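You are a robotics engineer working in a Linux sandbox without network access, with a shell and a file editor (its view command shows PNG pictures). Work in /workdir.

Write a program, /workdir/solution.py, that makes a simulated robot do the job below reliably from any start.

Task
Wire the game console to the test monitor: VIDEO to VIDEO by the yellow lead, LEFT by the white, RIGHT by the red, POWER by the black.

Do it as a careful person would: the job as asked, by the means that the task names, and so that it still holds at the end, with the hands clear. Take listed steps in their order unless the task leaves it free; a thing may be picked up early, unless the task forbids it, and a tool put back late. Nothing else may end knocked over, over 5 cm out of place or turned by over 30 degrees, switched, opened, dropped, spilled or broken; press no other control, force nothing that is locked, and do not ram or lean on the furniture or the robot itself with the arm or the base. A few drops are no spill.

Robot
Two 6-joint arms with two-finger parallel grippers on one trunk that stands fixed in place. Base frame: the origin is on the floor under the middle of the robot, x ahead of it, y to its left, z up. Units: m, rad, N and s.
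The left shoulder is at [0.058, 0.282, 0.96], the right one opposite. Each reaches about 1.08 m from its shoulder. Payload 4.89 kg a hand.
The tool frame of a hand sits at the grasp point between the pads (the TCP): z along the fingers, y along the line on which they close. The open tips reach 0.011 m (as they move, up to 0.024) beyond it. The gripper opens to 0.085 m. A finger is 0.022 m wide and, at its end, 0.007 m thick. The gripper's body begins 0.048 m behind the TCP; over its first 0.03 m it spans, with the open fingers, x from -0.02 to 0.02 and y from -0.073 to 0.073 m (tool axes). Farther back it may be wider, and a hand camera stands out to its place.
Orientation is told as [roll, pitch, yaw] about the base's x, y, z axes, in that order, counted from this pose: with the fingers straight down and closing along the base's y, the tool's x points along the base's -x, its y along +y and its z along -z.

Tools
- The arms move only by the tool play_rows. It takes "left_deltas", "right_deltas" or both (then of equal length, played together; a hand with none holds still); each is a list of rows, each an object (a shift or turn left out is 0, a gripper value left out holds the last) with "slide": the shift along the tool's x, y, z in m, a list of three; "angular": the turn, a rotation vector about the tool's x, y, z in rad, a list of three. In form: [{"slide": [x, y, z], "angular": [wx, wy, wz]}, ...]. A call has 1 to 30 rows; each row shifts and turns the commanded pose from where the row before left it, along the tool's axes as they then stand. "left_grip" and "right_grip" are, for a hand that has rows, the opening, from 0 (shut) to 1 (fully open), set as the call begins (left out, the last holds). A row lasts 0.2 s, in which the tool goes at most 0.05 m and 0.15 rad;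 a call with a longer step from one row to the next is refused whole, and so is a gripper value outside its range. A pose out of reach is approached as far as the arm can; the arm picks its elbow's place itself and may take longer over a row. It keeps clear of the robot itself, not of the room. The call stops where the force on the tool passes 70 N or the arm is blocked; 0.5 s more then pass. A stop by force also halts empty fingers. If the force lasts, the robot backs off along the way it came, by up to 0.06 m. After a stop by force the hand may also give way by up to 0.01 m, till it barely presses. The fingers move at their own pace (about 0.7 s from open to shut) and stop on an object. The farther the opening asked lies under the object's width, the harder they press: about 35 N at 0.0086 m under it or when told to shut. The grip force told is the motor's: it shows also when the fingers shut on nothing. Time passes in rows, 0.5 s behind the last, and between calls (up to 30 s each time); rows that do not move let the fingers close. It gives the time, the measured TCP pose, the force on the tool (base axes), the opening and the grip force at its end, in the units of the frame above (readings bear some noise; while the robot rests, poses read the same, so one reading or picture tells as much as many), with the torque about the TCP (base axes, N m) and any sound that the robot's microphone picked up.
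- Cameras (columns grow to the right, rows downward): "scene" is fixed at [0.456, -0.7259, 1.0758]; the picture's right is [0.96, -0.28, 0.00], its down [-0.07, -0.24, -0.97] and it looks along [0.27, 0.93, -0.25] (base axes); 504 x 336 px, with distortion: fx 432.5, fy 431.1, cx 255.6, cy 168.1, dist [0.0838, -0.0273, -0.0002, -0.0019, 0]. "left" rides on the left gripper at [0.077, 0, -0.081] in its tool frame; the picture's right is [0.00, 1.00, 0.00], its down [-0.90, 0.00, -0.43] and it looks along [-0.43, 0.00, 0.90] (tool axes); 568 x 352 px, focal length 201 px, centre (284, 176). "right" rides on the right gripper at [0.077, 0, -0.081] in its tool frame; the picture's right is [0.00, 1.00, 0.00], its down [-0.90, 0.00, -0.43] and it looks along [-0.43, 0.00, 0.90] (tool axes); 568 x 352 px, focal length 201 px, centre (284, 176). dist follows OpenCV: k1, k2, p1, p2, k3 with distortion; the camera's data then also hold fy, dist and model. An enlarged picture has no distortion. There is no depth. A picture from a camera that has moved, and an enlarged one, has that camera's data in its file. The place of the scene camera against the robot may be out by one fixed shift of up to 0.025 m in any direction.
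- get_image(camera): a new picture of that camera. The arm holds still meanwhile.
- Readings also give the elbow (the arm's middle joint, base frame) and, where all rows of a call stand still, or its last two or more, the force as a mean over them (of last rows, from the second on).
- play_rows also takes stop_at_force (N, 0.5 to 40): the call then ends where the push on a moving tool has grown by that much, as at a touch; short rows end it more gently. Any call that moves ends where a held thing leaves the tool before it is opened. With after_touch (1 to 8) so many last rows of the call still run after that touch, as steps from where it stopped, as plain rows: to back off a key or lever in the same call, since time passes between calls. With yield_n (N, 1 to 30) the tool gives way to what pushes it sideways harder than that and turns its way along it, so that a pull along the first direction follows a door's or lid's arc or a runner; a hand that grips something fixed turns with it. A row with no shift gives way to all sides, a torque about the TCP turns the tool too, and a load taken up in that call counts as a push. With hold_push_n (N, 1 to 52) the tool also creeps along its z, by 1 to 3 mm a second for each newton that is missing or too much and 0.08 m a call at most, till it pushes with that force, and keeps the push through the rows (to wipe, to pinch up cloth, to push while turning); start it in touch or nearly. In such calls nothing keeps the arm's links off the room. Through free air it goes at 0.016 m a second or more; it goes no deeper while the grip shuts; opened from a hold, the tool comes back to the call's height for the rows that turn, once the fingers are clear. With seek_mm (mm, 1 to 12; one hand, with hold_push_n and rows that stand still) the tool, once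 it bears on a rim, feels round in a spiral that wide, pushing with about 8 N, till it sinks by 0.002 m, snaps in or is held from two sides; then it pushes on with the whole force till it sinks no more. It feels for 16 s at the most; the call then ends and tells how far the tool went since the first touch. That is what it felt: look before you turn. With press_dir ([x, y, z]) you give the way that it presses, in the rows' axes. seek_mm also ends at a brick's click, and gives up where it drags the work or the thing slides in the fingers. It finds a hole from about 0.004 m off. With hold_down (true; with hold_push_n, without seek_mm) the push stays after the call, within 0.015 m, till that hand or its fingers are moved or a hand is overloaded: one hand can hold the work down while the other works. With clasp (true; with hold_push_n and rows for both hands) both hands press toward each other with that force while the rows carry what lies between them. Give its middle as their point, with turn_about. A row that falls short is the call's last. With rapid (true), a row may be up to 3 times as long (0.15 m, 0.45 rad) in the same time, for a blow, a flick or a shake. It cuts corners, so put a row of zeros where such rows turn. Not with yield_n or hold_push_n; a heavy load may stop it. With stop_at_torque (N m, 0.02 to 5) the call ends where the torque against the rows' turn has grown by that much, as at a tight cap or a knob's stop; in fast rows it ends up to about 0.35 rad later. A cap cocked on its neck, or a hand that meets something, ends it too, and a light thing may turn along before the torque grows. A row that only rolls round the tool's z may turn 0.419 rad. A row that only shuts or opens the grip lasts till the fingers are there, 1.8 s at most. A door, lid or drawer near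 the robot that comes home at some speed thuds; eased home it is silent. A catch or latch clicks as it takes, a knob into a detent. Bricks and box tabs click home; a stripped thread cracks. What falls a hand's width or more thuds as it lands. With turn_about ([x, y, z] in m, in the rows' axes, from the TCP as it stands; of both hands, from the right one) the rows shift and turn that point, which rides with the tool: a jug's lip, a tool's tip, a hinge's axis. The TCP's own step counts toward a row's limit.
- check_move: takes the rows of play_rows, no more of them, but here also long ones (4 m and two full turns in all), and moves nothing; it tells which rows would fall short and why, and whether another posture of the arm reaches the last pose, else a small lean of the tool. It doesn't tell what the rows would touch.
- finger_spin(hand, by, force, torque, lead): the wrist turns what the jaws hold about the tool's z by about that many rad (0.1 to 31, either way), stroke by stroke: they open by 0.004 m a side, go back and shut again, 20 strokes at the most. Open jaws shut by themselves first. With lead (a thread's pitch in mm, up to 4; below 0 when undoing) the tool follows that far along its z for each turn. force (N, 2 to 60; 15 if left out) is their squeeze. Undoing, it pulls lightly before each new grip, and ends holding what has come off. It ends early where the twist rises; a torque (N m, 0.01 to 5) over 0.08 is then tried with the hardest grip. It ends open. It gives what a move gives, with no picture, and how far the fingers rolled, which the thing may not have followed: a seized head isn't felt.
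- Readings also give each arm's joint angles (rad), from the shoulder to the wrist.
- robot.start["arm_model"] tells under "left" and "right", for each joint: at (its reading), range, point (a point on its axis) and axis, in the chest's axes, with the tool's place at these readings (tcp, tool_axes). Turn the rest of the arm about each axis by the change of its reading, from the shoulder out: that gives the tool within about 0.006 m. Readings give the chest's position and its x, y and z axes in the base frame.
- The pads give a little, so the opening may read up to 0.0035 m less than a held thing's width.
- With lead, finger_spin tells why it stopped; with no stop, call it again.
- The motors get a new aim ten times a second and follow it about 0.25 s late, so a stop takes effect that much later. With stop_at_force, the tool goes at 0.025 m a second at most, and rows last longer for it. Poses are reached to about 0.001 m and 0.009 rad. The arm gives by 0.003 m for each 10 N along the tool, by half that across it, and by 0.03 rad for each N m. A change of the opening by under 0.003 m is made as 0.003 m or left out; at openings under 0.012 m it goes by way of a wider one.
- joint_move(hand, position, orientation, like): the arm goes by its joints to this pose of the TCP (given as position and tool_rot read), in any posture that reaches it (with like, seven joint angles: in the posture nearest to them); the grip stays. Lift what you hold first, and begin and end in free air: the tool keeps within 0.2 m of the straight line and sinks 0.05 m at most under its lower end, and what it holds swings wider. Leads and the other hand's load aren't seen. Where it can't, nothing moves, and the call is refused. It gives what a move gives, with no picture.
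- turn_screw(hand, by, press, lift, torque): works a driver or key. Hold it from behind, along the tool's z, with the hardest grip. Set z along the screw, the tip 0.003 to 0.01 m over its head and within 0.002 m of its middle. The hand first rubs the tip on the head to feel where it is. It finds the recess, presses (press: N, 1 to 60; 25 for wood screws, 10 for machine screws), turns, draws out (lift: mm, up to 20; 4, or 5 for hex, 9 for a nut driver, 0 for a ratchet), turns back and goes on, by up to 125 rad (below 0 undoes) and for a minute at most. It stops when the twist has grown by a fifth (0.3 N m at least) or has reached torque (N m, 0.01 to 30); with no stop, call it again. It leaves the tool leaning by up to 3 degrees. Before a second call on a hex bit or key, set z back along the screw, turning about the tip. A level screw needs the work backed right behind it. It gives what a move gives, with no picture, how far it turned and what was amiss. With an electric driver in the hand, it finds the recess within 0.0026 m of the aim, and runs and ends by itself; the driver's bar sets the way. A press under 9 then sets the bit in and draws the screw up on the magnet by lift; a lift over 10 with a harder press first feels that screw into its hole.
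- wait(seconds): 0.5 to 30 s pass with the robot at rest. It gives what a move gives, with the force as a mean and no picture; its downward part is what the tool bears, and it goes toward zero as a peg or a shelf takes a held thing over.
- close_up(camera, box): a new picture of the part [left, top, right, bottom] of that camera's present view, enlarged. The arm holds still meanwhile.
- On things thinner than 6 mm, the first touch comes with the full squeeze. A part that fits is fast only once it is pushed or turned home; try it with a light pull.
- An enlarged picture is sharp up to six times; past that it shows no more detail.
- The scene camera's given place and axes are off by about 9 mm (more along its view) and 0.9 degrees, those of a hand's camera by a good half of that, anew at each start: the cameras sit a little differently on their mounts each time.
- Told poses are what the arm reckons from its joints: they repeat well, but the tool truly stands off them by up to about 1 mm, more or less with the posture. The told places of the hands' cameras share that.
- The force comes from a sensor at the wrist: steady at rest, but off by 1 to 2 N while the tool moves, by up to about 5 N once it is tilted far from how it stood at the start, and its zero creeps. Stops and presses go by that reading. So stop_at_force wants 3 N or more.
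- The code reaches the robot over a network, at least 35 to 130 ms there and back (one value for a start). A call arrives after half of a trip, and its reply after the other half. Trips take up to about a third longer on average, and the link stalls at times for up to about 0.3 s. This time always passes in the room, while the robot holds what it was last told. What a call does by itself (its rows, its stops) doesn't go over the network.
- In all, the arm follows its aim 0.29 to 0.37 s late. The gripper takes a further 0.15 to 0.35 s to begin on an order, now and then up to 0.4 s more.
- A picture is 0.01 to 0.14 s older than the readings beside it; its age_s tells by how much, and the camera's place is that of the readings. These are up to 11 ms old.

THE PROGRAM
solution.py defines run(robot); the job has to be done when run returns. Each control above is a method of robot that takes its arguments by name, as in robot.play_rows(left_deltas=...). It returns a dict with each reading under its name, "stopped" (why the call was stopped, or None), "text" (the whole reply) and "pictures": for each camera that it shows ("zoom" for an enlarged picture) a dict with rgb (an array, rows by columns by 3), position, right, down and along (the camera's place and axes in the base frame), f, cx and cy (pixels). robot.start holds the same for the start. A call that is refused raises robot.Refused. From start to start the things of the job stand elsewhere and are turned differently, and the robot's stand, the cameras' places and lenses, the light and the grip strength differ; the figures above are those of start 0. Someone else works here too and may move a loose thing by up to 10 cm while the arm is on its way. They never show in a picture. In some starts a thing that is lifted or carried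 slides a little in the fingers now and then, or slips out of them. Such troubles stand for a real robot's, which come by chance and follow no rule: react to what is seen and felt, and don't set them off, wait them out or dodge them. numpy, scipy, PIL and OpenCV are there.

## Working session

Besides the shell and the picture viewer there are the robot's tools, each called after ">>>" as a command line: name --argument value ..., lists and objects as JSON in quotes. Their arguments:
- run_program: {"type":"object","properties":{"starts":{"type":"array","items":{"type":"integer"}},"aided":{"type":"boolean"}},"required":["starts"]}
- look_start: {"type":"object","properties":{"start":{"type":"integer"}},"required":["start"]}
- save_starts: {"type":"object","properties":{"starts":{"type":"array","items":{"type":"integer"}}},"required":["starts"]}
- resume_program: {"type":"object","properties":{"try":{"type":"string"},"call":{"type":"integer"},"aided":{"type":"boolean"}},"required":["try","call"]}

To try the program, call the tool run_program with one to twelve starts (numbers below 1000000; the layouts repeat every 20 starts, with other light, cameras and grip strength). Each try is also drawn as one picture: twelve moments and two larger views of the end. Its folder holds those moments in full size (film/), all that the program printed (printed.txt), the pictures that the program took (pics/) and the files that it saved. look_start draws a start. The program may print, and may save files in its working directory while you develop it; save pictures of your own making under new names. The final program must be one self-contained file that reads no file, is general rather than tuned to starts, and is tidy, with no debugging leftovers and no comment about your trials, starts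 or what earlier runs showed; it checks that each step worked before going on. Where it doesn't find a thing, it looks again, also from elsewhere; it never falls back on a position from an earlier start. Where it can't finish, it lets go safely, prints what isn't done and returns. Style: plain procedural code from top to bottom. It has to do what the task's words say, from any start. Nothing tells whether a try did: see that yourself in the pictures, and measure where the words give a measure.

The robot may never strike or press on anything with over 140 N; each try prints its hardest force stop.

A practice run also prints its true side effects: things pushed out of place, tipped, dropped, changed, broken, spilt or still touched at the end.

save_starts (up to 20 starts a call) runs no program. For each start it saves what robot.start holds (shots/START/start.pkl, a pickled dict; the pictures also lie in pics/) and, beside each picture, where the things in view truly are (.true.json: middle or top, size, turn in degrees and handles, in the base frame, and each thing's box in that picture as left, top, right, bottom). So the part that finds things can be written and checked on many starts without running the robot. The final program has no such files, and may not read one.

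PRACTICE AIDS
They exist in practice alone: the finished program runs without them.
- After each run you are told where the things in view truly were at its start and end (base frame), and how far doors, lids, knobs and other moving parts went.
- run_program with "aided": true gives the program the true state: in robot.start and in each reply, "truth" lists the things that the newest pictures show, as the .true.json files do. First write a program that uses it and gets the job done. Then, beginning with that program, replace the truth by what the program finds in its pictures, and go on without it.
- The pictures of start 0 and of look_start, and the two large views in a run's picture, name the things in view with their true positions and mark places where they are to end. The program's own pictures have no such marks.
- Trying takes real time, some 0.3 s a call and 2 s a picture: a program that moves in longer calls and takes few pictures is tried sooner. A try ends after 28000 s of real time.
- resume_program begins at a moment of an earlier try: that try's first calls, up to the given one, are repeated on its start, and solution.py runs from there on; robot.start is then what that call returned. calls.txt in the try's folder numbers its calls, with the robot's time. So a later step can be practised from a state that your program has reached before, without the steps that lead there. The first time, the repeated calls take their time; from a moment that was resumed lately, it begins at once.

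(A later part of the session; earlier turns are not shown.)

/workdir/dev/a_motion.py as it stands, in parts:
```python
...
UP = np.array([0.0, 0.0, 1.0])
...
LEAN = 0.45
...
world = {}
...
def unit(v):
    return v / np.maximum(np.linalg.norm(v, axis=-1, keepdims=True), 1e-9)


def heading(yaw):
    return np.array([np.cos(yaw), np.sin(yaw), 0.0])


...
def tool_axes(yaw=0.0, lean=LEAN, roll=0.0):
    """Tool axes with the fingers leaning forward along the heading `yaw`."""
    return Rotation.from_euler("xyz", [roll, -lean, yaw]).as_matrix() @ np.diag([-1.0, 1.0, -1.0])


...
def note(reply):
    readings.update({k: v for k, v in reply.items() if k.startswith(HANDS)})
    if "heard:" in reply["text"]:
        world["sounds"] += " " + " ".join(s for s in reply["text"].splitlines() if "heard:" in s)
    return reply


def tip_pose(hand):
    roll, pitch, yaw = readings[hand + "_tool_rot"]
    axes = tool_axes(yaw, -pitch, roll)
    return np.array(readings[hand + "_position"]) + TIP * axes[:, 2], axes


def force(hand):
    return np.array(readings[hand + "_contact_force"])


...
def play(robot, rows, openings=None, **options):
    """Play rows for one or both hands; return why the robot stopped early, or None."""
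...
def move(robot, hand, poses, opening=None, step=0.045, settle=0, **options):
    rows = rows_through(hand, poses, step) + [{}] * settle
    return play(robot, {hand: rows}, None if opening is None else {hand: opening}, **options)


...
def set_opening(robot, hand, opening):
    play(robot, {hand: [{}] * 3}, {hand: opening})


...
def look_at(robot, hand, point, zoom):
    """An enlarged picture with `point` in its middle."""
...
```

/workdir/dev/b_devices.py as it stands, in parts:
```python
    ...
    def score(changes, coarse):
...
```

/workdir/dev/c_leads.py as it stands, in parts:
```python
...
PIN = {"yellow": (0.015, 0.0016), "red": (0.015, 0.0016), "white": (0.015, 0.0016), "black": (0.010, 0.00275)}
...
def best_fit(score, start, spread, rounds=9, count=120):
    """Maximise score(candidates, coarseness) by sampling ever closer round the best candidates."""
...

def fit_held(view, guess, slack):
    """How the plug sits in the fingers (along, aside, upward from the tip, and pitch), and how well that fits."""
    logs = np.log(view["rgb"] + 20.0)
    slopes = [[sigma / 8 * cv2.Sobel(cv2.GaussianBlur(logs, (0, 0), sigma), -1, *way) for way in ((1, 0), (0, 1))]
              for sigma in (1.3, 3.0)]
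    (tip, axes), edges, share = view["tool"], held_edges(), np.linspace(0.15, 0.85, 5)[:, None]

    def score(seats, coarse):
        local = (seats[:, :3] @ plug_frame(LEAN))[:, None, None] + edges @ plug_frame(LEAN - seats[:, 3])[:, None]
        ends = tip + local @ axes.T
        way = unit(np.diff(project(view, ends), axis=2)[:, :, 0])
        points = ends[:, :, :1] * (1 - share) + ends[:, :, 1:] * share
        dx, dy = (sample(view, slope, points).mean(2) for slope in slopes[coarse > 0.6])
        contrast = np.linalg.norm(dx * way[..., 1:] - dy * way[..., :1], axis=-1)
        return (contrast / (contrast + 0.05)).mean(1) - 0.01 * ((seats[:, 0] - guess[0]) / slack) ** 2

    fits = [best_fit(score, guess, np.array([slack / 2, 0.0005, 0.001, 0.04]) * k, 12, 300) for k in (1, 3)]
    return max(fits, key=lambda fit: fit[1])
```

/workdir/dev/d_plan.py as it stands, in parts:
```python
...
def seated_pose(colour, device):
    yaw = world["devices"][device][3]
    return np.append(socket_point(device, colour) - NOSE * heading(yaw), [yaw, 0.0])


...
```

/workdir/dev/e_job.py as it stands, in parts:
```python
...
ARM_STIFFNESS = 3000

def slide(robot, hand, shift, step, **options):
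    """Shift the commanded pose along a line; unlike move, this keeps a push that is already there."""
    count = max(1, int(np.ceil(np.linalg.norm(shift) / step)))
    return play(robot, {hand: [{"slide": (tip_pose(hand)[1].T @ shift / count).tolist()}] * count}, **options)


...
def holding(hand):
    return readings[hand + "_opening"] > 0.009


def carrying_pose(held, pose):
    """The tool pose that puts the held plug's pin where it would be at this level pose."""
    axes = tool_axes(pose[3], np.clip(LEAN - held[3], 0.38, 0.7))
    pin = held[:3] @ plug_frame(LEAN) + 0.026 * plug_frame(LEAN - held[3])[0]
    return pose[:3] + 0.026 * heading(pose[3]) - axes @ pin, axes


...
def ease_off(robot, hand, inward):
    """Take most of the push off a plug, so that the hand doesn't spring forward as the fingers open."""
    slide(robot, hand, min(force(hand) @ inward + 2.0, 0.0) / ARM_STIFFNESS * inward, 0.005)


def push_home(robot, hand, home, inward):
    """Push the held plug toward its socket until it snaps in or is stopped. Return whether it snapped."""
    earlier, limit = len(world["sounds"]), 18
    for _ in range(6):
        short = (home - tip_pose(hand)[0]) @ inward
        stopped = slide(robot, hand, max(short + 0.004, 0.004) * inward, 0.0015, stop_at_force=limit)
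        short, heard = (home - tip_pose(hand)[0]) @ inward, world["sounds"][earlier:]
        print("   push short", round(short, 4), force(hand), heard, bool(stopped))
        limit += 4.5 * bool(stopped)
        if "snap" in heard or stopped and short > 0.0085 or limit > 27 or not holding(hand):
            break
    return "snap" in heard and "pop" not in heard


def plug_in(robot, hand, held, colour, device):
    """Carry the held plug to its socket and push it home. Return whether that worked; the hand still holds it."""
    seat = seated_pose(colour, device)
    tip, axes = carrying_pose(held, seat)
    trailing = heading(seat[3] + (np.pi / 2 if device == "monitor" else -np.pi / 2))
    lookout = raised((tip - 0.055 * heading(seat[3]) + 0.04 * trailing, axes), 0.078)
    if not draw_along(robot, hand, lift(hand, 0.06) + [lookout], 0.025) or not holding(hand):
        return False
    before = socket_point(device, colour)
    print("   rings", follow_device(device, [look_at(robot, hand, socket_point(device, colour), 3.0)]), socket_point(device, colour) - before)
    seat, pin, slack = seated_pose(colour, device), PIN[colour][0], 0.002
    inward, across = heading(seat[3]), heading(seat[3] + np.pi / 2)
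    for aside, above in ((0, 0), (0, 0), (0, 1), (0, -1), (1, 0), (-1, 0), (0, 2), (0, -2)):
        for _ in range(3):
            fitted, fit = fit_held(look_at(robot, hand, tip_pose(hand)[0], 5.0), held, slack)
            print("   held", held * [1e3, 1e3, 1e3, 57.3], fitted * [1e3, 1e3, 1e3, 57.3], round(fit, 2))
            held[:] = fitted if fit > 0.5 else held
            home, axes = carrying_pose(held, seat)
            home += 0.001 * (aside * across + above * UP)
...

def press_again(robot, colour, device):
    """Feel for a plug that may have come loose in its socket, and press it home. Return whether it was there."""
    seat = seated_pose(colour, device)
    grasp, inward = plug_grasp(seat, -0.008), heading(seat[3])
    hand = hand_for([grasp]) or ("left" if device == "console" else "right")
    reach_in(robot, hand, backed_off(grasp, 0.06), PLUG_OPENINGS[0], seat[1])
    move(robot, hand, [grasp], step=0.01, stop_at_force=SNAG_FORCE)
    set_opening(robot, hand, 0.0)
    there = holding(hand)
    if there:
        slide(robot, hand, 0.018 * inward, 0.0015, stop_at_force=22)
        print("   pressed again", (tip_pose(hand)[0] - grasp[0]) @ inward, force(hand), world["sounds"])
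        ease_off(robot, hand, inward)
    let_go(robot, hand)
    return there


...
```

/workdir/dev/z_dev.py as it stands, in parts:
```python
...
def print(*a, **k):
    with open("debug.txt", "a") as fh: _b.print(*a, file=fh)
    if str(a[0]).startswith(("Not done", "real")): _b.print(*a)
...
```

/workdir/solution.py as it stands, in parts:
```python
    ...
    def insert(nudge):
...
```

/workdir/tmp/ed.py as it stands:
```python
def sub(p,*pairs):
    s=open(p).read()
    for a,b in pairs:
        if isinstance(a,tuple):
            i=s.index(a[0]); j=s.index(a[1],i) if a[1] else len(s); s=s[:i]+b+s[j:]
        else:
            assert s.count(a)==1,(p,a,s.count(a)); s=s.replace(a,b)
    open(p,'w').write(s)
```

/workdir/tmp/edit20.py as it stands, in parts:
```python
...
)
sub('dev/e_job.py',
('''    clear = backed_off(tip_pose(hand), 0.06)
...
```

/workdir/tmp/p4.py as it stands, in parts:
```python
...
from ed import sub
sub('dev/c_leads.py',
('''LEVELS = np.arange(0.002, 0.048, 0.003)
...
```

View /workdir/tmp/m.png

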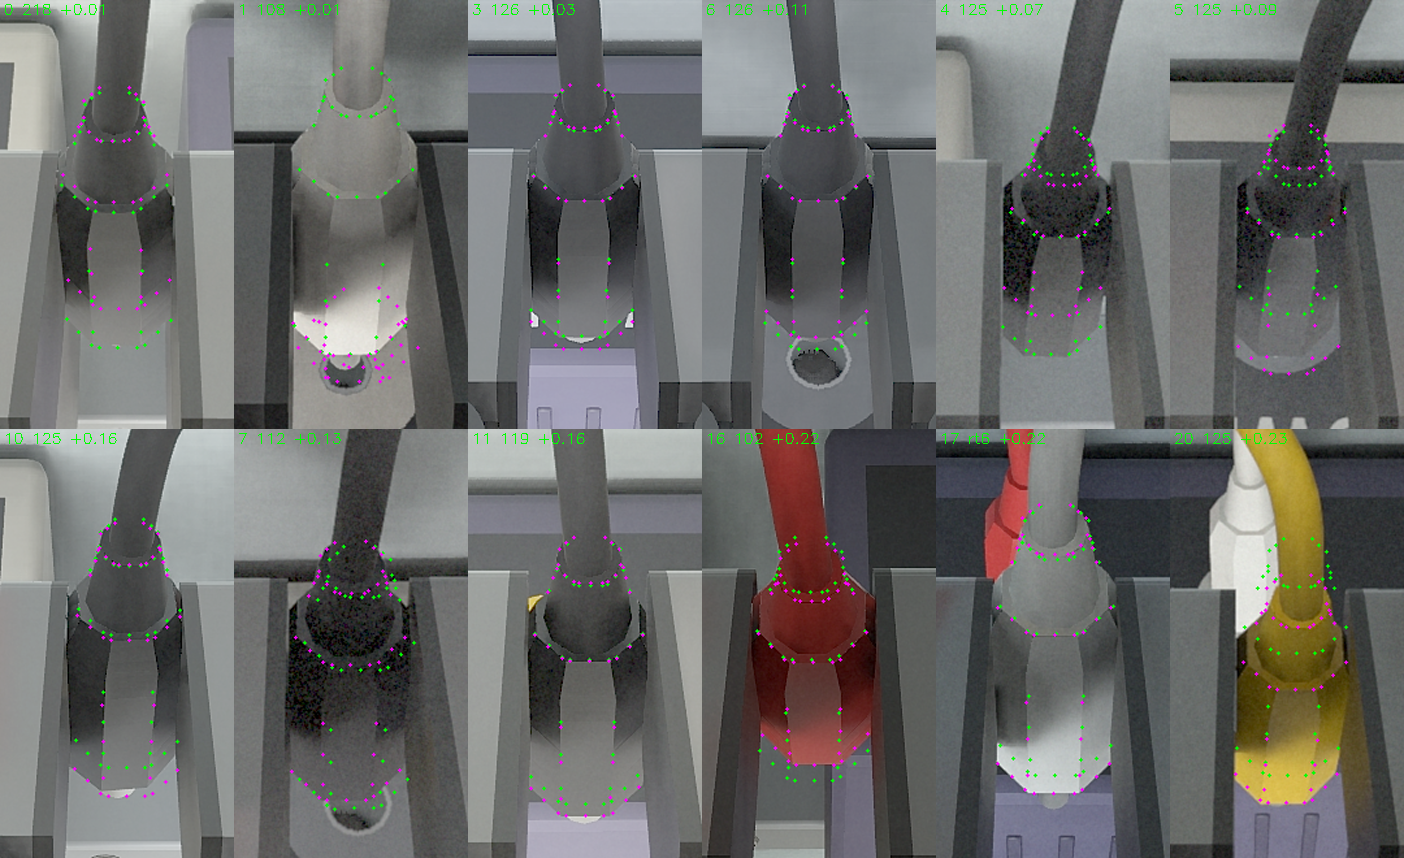

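```bash
cd /workdir && cat > tmp/edit24.py <<'EOF'
import sys; sys.path.insert(0,'tmp')
from ed import sub
sub('dev/c_leads.py',
('''def fit_held(view, guess, slack):
    """How the plug sits in the fingers (along, aside, upward from the tip, and pitch), and how well that fits."""''',
'''def fit_held(view, guess):
    """How the plug sits in the fingers (along, aside, upward, pitch): about as guessed, unless it has clearly slipped."""'''),
(('        return (contrast / (contrast + 0.05))',None),
'''        return (contrast / (contrast + 0.05)).mean(1) - 0.02 * (seats[:, 1] / 0.001) ** 2

    still, still_score = best_fit(lambda seats, _: score(seats, 0.0), guess, [0.0, 0.0002, 0.0002, 0.006], 5, 100)
    fits = [best_fit(score, guess, [0.0, 0.0003, 0.001 * k, 0.04 * k], 12, 200) for k in (1, 3)]
    print("   fit", round(still_score, 2), round(max(f[1] for f in fits), 2))
    return max(fits + [(still, still_score + 0.1)], key=lambda fit: fit[1])[0]


'''))
sub('dev/e_job.py',
('''    return play(robot, {hand: [{"slide": (tip_pose(hand)[1].T @ shift / count).tolist()}] * count}, **options)''',
'''    return play(robot, {hand: [{"slide": (tip_pose(hand)[1].T @ shift / count).tolist()}] * count + [{}] * settle}, **options)'''),
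('def slide(robot, hand, shift, step, **options):','def slide(robot, hand, shift, step, settle=0, **options):'),
(('def push_home(robot','def plug_in'),
'''def push_home(robot, hand, home, inward, pin):
    """Push the held plug on in short steps, giving way to what presses it sideways. Return whether it snapped in."""
    earlier, unloaded = len(world["sounds"]), force(hand)
    slide(robot, hand, (pin - 0.002) * inward, 0.0015, settle=1, stop_at_force=7)
    line = ""
    for _ in range(22):
        load, short = force(hand) - unloaded, (home - tip_pose(hand)[0]) @ inward
        push = -load @ inward
        line += " %.1f:%.0f,%.0f,%.0f" % (short * 1e3, push, load[1], load[2])
        on_rim, sliding = short > pin - 0.003 and push > 7, short < -0.002 and push > 18
        if "snap" in world["sounds"][earlier:] or on_rim or sliding or push > 26 or not holding(hand):
            break
        aside = load + push * inward
        give = np.clip((np.linalg.norm(aside) - 1) / ARM_STIFFNESS, 0, 0.0006) * unit(aside)
        slide(robot, hand, 0.0015 * inward + give, 0.002, settle=1)
    if "snap" in world["sounds"][earlier:]:
        slide(robot, hand, 0.004 * inward, 0.001, stop_at_force=7)
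    print("   push", line, world["sounds"][earlier:], "then %.1f" % ((home - tip_pose(hand)[0]) @ inward * 1e3))
    return "snap" in world["sounds"][earlier:] and "pop" not in world["sounds"][earlier:]


'''),
(('    seat, pin, slack = seated_pose','def press_again'),
'''    seat, pin = seated_pose(colour, device), PIN[colour][0]
    inward, across = heading(seat[3]), heading(seat[3] + np.pi / 2)
    for aside, above in ((0, 0), (0, 0), (0, 1), (0, -1), (1, 0), (-1, 0)):
        for _ in range(3):
            was = held.copy()
            held = fit_held(look_at(robot, hand, tip_pose(hand)[0], 5.0), held)
            print("   held", was * [1e3, 1e3, 1e3, 57.3], held * [1e3, 1e3, 1e3, 57.3])
            home, axes = carrying_pose(held, seat)
            home += 0.0015 * (aside * across + above * UP)
            front = home - (pin + 0.005) * inward
            error = front - tip_pose(hand)[0]
            if not holding(hand) or abs(LEAN - held[3] - 0.54) > 0.22:
                return False
            if np.linalg.norm(error - (error @ inward) * inward) < 0.0005:
                break
            move(robot, hand, [(front - 0.004 * inward, axes), (front, axes)], step=0.02, settle=1)
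        if push_home(robot, hand, home, inward, pin):
            ease_off(robot, hand, inward)
            return True
        short = (home - tip_pose(hand)[0]) @ inward
        slide(robot, hand, front - tip_pose(hand)[0] + min(force(hand) @ inward, 0.0) / ARM_STIFFNESS * inward, 0.005)
        if short < 0.002:
            return False
        if abs(short - pin) < 0.005:
            held[[0, 2]] += (short - pin + 0.0007) * np.array([1.0, -0.5])
    return False


'''))
EOF
python3 tmp/edit24.py && cat dev/a_motion.py dev/b_devices.py dev/c_leads.py dev/d_plan.py dev/e_job.py > solution.py && cat >> solution.py <<'EOF'
def run(robot):
    world["sounds"] = ""
    note(robot.start)
    hand = "right"
    X = np.array([1.0, 0, 0])
    def go(shift, n=1, settle=1):
        play(robot, {hand: [{"slide": (tip_pose(hand)[1].T @ shift / n).tolist()}] * n + [{}] * settle})
    def pull_log(n):
        f0, p0, line = force(hand), tip_pose(hand)[0], ""
        for k in range(n):
            go(-0.001 * X)
            line += " %.1f:%.0f" % ((p0[0] - tip_pose(hand)[0][0]) * 1e3, force(hand)[0] + 0.6) + "P" * ("pop" in world["sounds"])
            world["sounds"] = ""
        print("pull", line)
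    home = tip_pose(hand)[0] + 0.02 * X
    go(0.016 * X, 10)
    print(force(hand))
    pull_log(12)
    go(-0.004 * X)
    print("first", push_home(robot, hand, home, X, 0.015))
    ease_off(robot, hand, X)
    axes = tool_axes(0, LEAN)
    home = np.array([0.7855, tip_pose(hand)[0][1], tip_pose(hand)[0][2]])
    for n, (dy, dz) in enumerate(((1.5, 0), (-1.5, 0), (0, -1.5), (0, 2.5), (1.5, -1.5), (-1.5, 1.5), (2.3, 0), (0, -2.3))):
        set_opening(robot, hand, 0.018)
        move(robot, hand, [(home, axes)], step=0.004, settle=2)
        move(robot, hand, [(home, axes)], step=0.004, settle=2)
        set_opening(robot, hand, 0.0)
        a = tip_pose(hand)[0]
        if n == 0:
            pull_log(10)
        go(-(0.01 if n == 0 else 0.02) * X, 14)
        go(a + np.array([-20, dy, dz]) / 1e3 - tip_pose(hand)[0])
        b = tip_pose(hand)[0]
        world["sounds"] = ""
        ok = push_home(robot, hand, home, X, 0.015)
        print(dy, dz, ((b - a) * 1e3).round(1), ok)
        if not ok:
            slide(robot, hand, a - 0.02 * X - tip_pose(hand)[0] + force(hand)[0] / 3000 * X, 0.005)
            if not push_home(robot, hand, home, X, 0.015):
                return
        ease_off(robot, hand, X)
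        world["sounds"] = ""
EOF
```

```text
(no output)
```

>>> resume_program --try "runs/014_start216" --call 175

```text
start 216: the program ran to its end; ended at 542 s after 190 calls; force stops 0; side effects: rig white lead b is still touched; picture: runs/017_start216/film.png
truly, at the start (base frame, m): white lead middle [0.61, 0.157, 0.744]; white plug middle [0.698, 0.243, 0.746], turned -62.0 degrees; white plug middle [0.724, 0.183, 0.746], turned -61.0 degrees; black lead middle [0.58, 0.085, 0.743]; black plug middle [0.692, 0.127, 0.747], turned -85.0 degrees; black plug middle [0.694, 0.062, 0.746], turned -85.0 degrees; red lead middle [0.534, -0.002, 0.742]; red plug middle [0.657, -0.008, 0.746], turned -108.0 degrees; red plug middle [0.63, -0.068, 0.746], turned -109.0 degrees; yellow lead middle [0.592, -0.197, 0.743]; yellow plug middle [0.703, -0.146, 0.746], turned -81.0 degrees; yellow plug middle [0.708, -0.212, 0.746], turned -80.0 degrees; test monitor middle [0.865, -0.135, 0.847], turned -90.0 degrees; yellow arcade button middle [0.585, 0.494, 0.755], turned -90.0 degrees; blue arcade button middle [0.647, 0.494, 0.755], turned -90.0 degrees; contact rubber middle [0.739, -0.454, 0.756], turned -90.0 degrees
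truly, at the end (base frame, m): white lead middle [0.642, -0.021, 0.75]; white plug middle [0.646, 0.152, 0.746], turned -12.0 degrees; white plug middle [0.789, -0.091, 0.774], turned -90.0 degrees; black lead middle [0.688, 0.066, 0.756]; black plug middle [0.787, 0.182, 0.773], turned -90.0 degrees; black plug middle [0.786, -0.047, 0.774], turned -91.0 degrees; red lead middle [0.688, -0.065, 0.756]; red plug middle [0.789, 0.05, 0.774], turned -90.0 degrees; red plug middle [0.789, -0.179, 0.774], turned -90.0 degrees; yellow lead middle [0.592, -0.197, 0.743]; yellow plug middle [0.703, -0.146, 0.746], turned -81.0 degrees; yellow plug middle [0.708, -0.212, 0.746], turned -80.0 degrees; test monitor middle [0.865, -0.135, 0.847], turned -90.0 degrees; game console middle [0.866, 0.116, 0.772], turned -90.0 degrees; yellow arcade button middle [0.585, 0.494, 0.755], turned -90.0 degrees; blue arcade button middle [0.647, 0.494, 0.755], turned -90.0 degrees
[-8.9 -0.5  1.6]
pull  0.0:-8 0.0:-4 0.1:-0 0.4:2 1.3:2 1.9:3 3.6:3 3.6:3 6.2:-1 6.8:0 8.2:0 8.2:1
   push  9.6:-2,1,-1 9.7:1,0,0 8.8:4,0,1 8.3:5,-1,2 7.9:7,1,2 6.9:11,-1,2 6.0:13,-0,1 5.4:16,-1,1 1.9:9,0,-1  heard: snap then 1.6
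first True
pull  -0.1:5 -0.1:4 0.1:8 1.2:9 2.4:9 3.3:9 6.5:2 7.3:4 8.1:3 10.2:-1P
   push  12.4:1,-1,0 11.7:2,-2,0 10.7:4,-2,1 9.6:4,-1,1 7.1:3,-1,1 6.2:6,-2,0 5.7:7,-2,0 5.0:10,-1,1 4.6:12,-2,0 3.8:14,-1,1 0.1:9,0,-0  heard: snap then -0.7
1.5 0 [-20.5   0.9  -0.5] True
   push  12.4:0,1,-0 12.2:4,3,0 11.7:4,3,0 10.1:5,2,0 7.6:2,1,0 6.9:4,1,2 6.1:8,0,0 5.7:10,0,0 5.0:13,0,1 4.2:16,-1,2 0.6:8,1,0  heard: snap then 0.2
-1.5 0 [-20.2  -1.3   0.1] True
   push  13.0:-0,-0,-0 12.0:1,0,-0 10.6:3,-0,0 9.7:4,-1,1 8.9:6,-1,1 6.7:5,-1,0 6.3:8,-1,1 5.8:11,-1,1 5.4:15,-1,2 5.2:15,-1,1 4.4:19,-1,1 3.3:20,-0,1 -1.4:11,0,-0  heard: snap then -1.3
0 -1.5 [-19.8   0.7  -1.7] True
   push  12.1:1,1,-0 12.4:3,-1,-2 10.6:3,1,-2 9.4:5,0,-2 7.0:3,0,-0 6.3:5,1,-1 5.8:8,-1,-0 5.1:10,-1,1 4.7:12,-1,1 3.8:14,-1,1 0.4:8,1,-2  heard: snap then -0.2
0 2.5 [-20.7  -0.6   1.7] True
   push  13.2:1,0,1 13.3:3,-1,1 12.9:6,-2,2 10.5:4,-1,2 9.6:7,-2,2 7.1:4,-0,1 6.5:6,-1,1 5.9:10,-1,0 5.5:11,-1,0 4.6:14,-1,1 4.4:16,-2,2 0.3:10,0,-0  heard: snap then 0.3
1.5 -1.5 [-19.9   1.1  -0.9] True
   push  9.8:6,2,-0 7.2:2,2,-1 6.6:5,0,-0 6.2:7,1,-0 5.3:10,-1,-0 4.5:13,-0,0 1.4:7,0,0  heard: snap then 0.2
-1.5 1.5 [-20.4  -1.6   0.8] True
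   push  14.6:2,0,-0 14.6:5,0,0 14.6:9,1,1  then 14.6
2.3 0 [-20.1   2.7   0.1] False
   push  8.8:-2,0,0 8.9:3,-1,1 7.1:3,-1,-0 6.5:5,-1,-0 6.1:8,-0,0 5.4:11,-2,1 4.7:14,-1,2 4.2:15,-0,2 0.3:9,-1,0  heard: snap then 0.2
   push  14.3:1,0,-0 14.3:4,1,0 14.2:8,1,1  then 14.2
0 -2.3 [-20.9   0.5  -2.1] False
   push  8.8:-2,2,0 8.8:4,-0,0 7.2:4,-0,0 6.1:6,-1,1 5.7:8,-1,1 5.4:10,-1,2 4.4:13,-1,2 4.1:15,-1,1 0.7:9,0,-0  heard: snap then -0.0
```

```bash
cd /workdir && cat mk.sh && wc -l dev/*.py && cat dev/z_dev.py
```

```text
#!/bin/sh
cd /workdir && cat dev/a_motion.py dev/b_devices.py dev/c_leads.py dev/d_plan.py dev/e_job.py dev/z_dev.py > solution.py && python3 -c "import solution"
  236 dev/a_motion.py
  216 dev/b_devices.py
   61 dev/base.py
  359 dev/c_leads.py
  319 dev/d_plan.py
   25 dev/e1.py
   31 dev/e2.py
   60 dev/e3.py
   62 dev/e4.py
   11 dev/e5.py
  293 dev/e_job.py
   50 dev/z_dev.py
 1723 total


# ---- development wrapper
import pickle as _pickle, time as _time, copy as _copy
_views = []
_take = take_view
def take_view(robot, hand, centre=None, zoom=1.0):
    v = _take(robot, hand, centre, zoom)
    import inspect
    tag = "/".join(f.function for f in inspect.stack()[1:4] if f.function not in ("look_at", "run", "_run0"))
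    v["id"] = len(_views)
    _views.append(0)
    with open("views.pkl", "ab") as fh:
        _pickle.dump((tag, dict(v, rgb=cv2.imencode(".png", v["rgb"].astype(np.uint8))[1]), _copy.deepcopy({k: x for k, x in world.items() if k != "maps"})), fh)
    return v
_run0 = run
class _Proxy:
    def __init__(self, robot):
        self._r = robot; self.start = robot.start; self.Refused = robot.Refused; self.n = 0; self.fh = open("calls.log", "w")
    def __getattr__(self, name):
        f = getattr(self._r, name)
        def call(**kw):
            r = f(**kw); self.n += 1
            import inspect
            who = "<".join(x.function for x in inspect.stack()[1:6] if x.function not in ("play", "move", "run", "_run0", "take_view", "<module>"))
            line = f"{self.n} t={r.get('time_s')} v={len(_views)} {name} {who} " + str({k: (len(v) if 'deltas' in k else np.round(v, 3).tolist()) for k, v in kw.items() if k not in ('box', 'camera')})
            if name == "play_rows":
                for h in HANDS:
                    if h + "_deltas" in kw:
                        ro = r[h + "_tool_rot"]; ax = tool_axes(ro[2], -ro[1], ro[0])
                        line += f" | {h} {np.round(np.array(r[h + '_position']) + TIP * ax[:, 2], 4).tolist()} {ro} F{r[h + '_contact_force']} o{r[h + '_opening']}"
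                line += " " + " ".join(l[:90] for l in r["text"].split("\n") if not l.startswith(("left", "right", "time_s", "chest")))
            if "truth" in r:
                with open("truth.pkl", "ab") as fh: _pickle.dump((len(_views), r["truth"]), fh)
            self.fh.write(line + "\n"); self.fh.flush()
            return r
        return call
def run(robot):
    t = _time.time()
    np.set_printoptions(precision=4, suppress=True, linewidth=200)
    _run0(_Proxy(robot))
    print("real", round(_time.time() - t), "cpu", round(_time.process_time()))
import builtins as _b
def print(*a, **k):
    with open("debug.txt", "a") as fh: _b.print(*a, file=fh)
    if str(a[0]).startswith(("Not done", "real")): _b.print(*a)
_doubt0 = seat_doubt
def seat_doubt(views, colour, device):
    pick = sorted(world["home"])[int(world["devices"]["monitor"][1] * 1e4) % 8] if len(world["home"]) == 8 else None
    return 1.0 if (colour, device) == pick and not world["pressed"] else _doubt0(views, colour, device)
```

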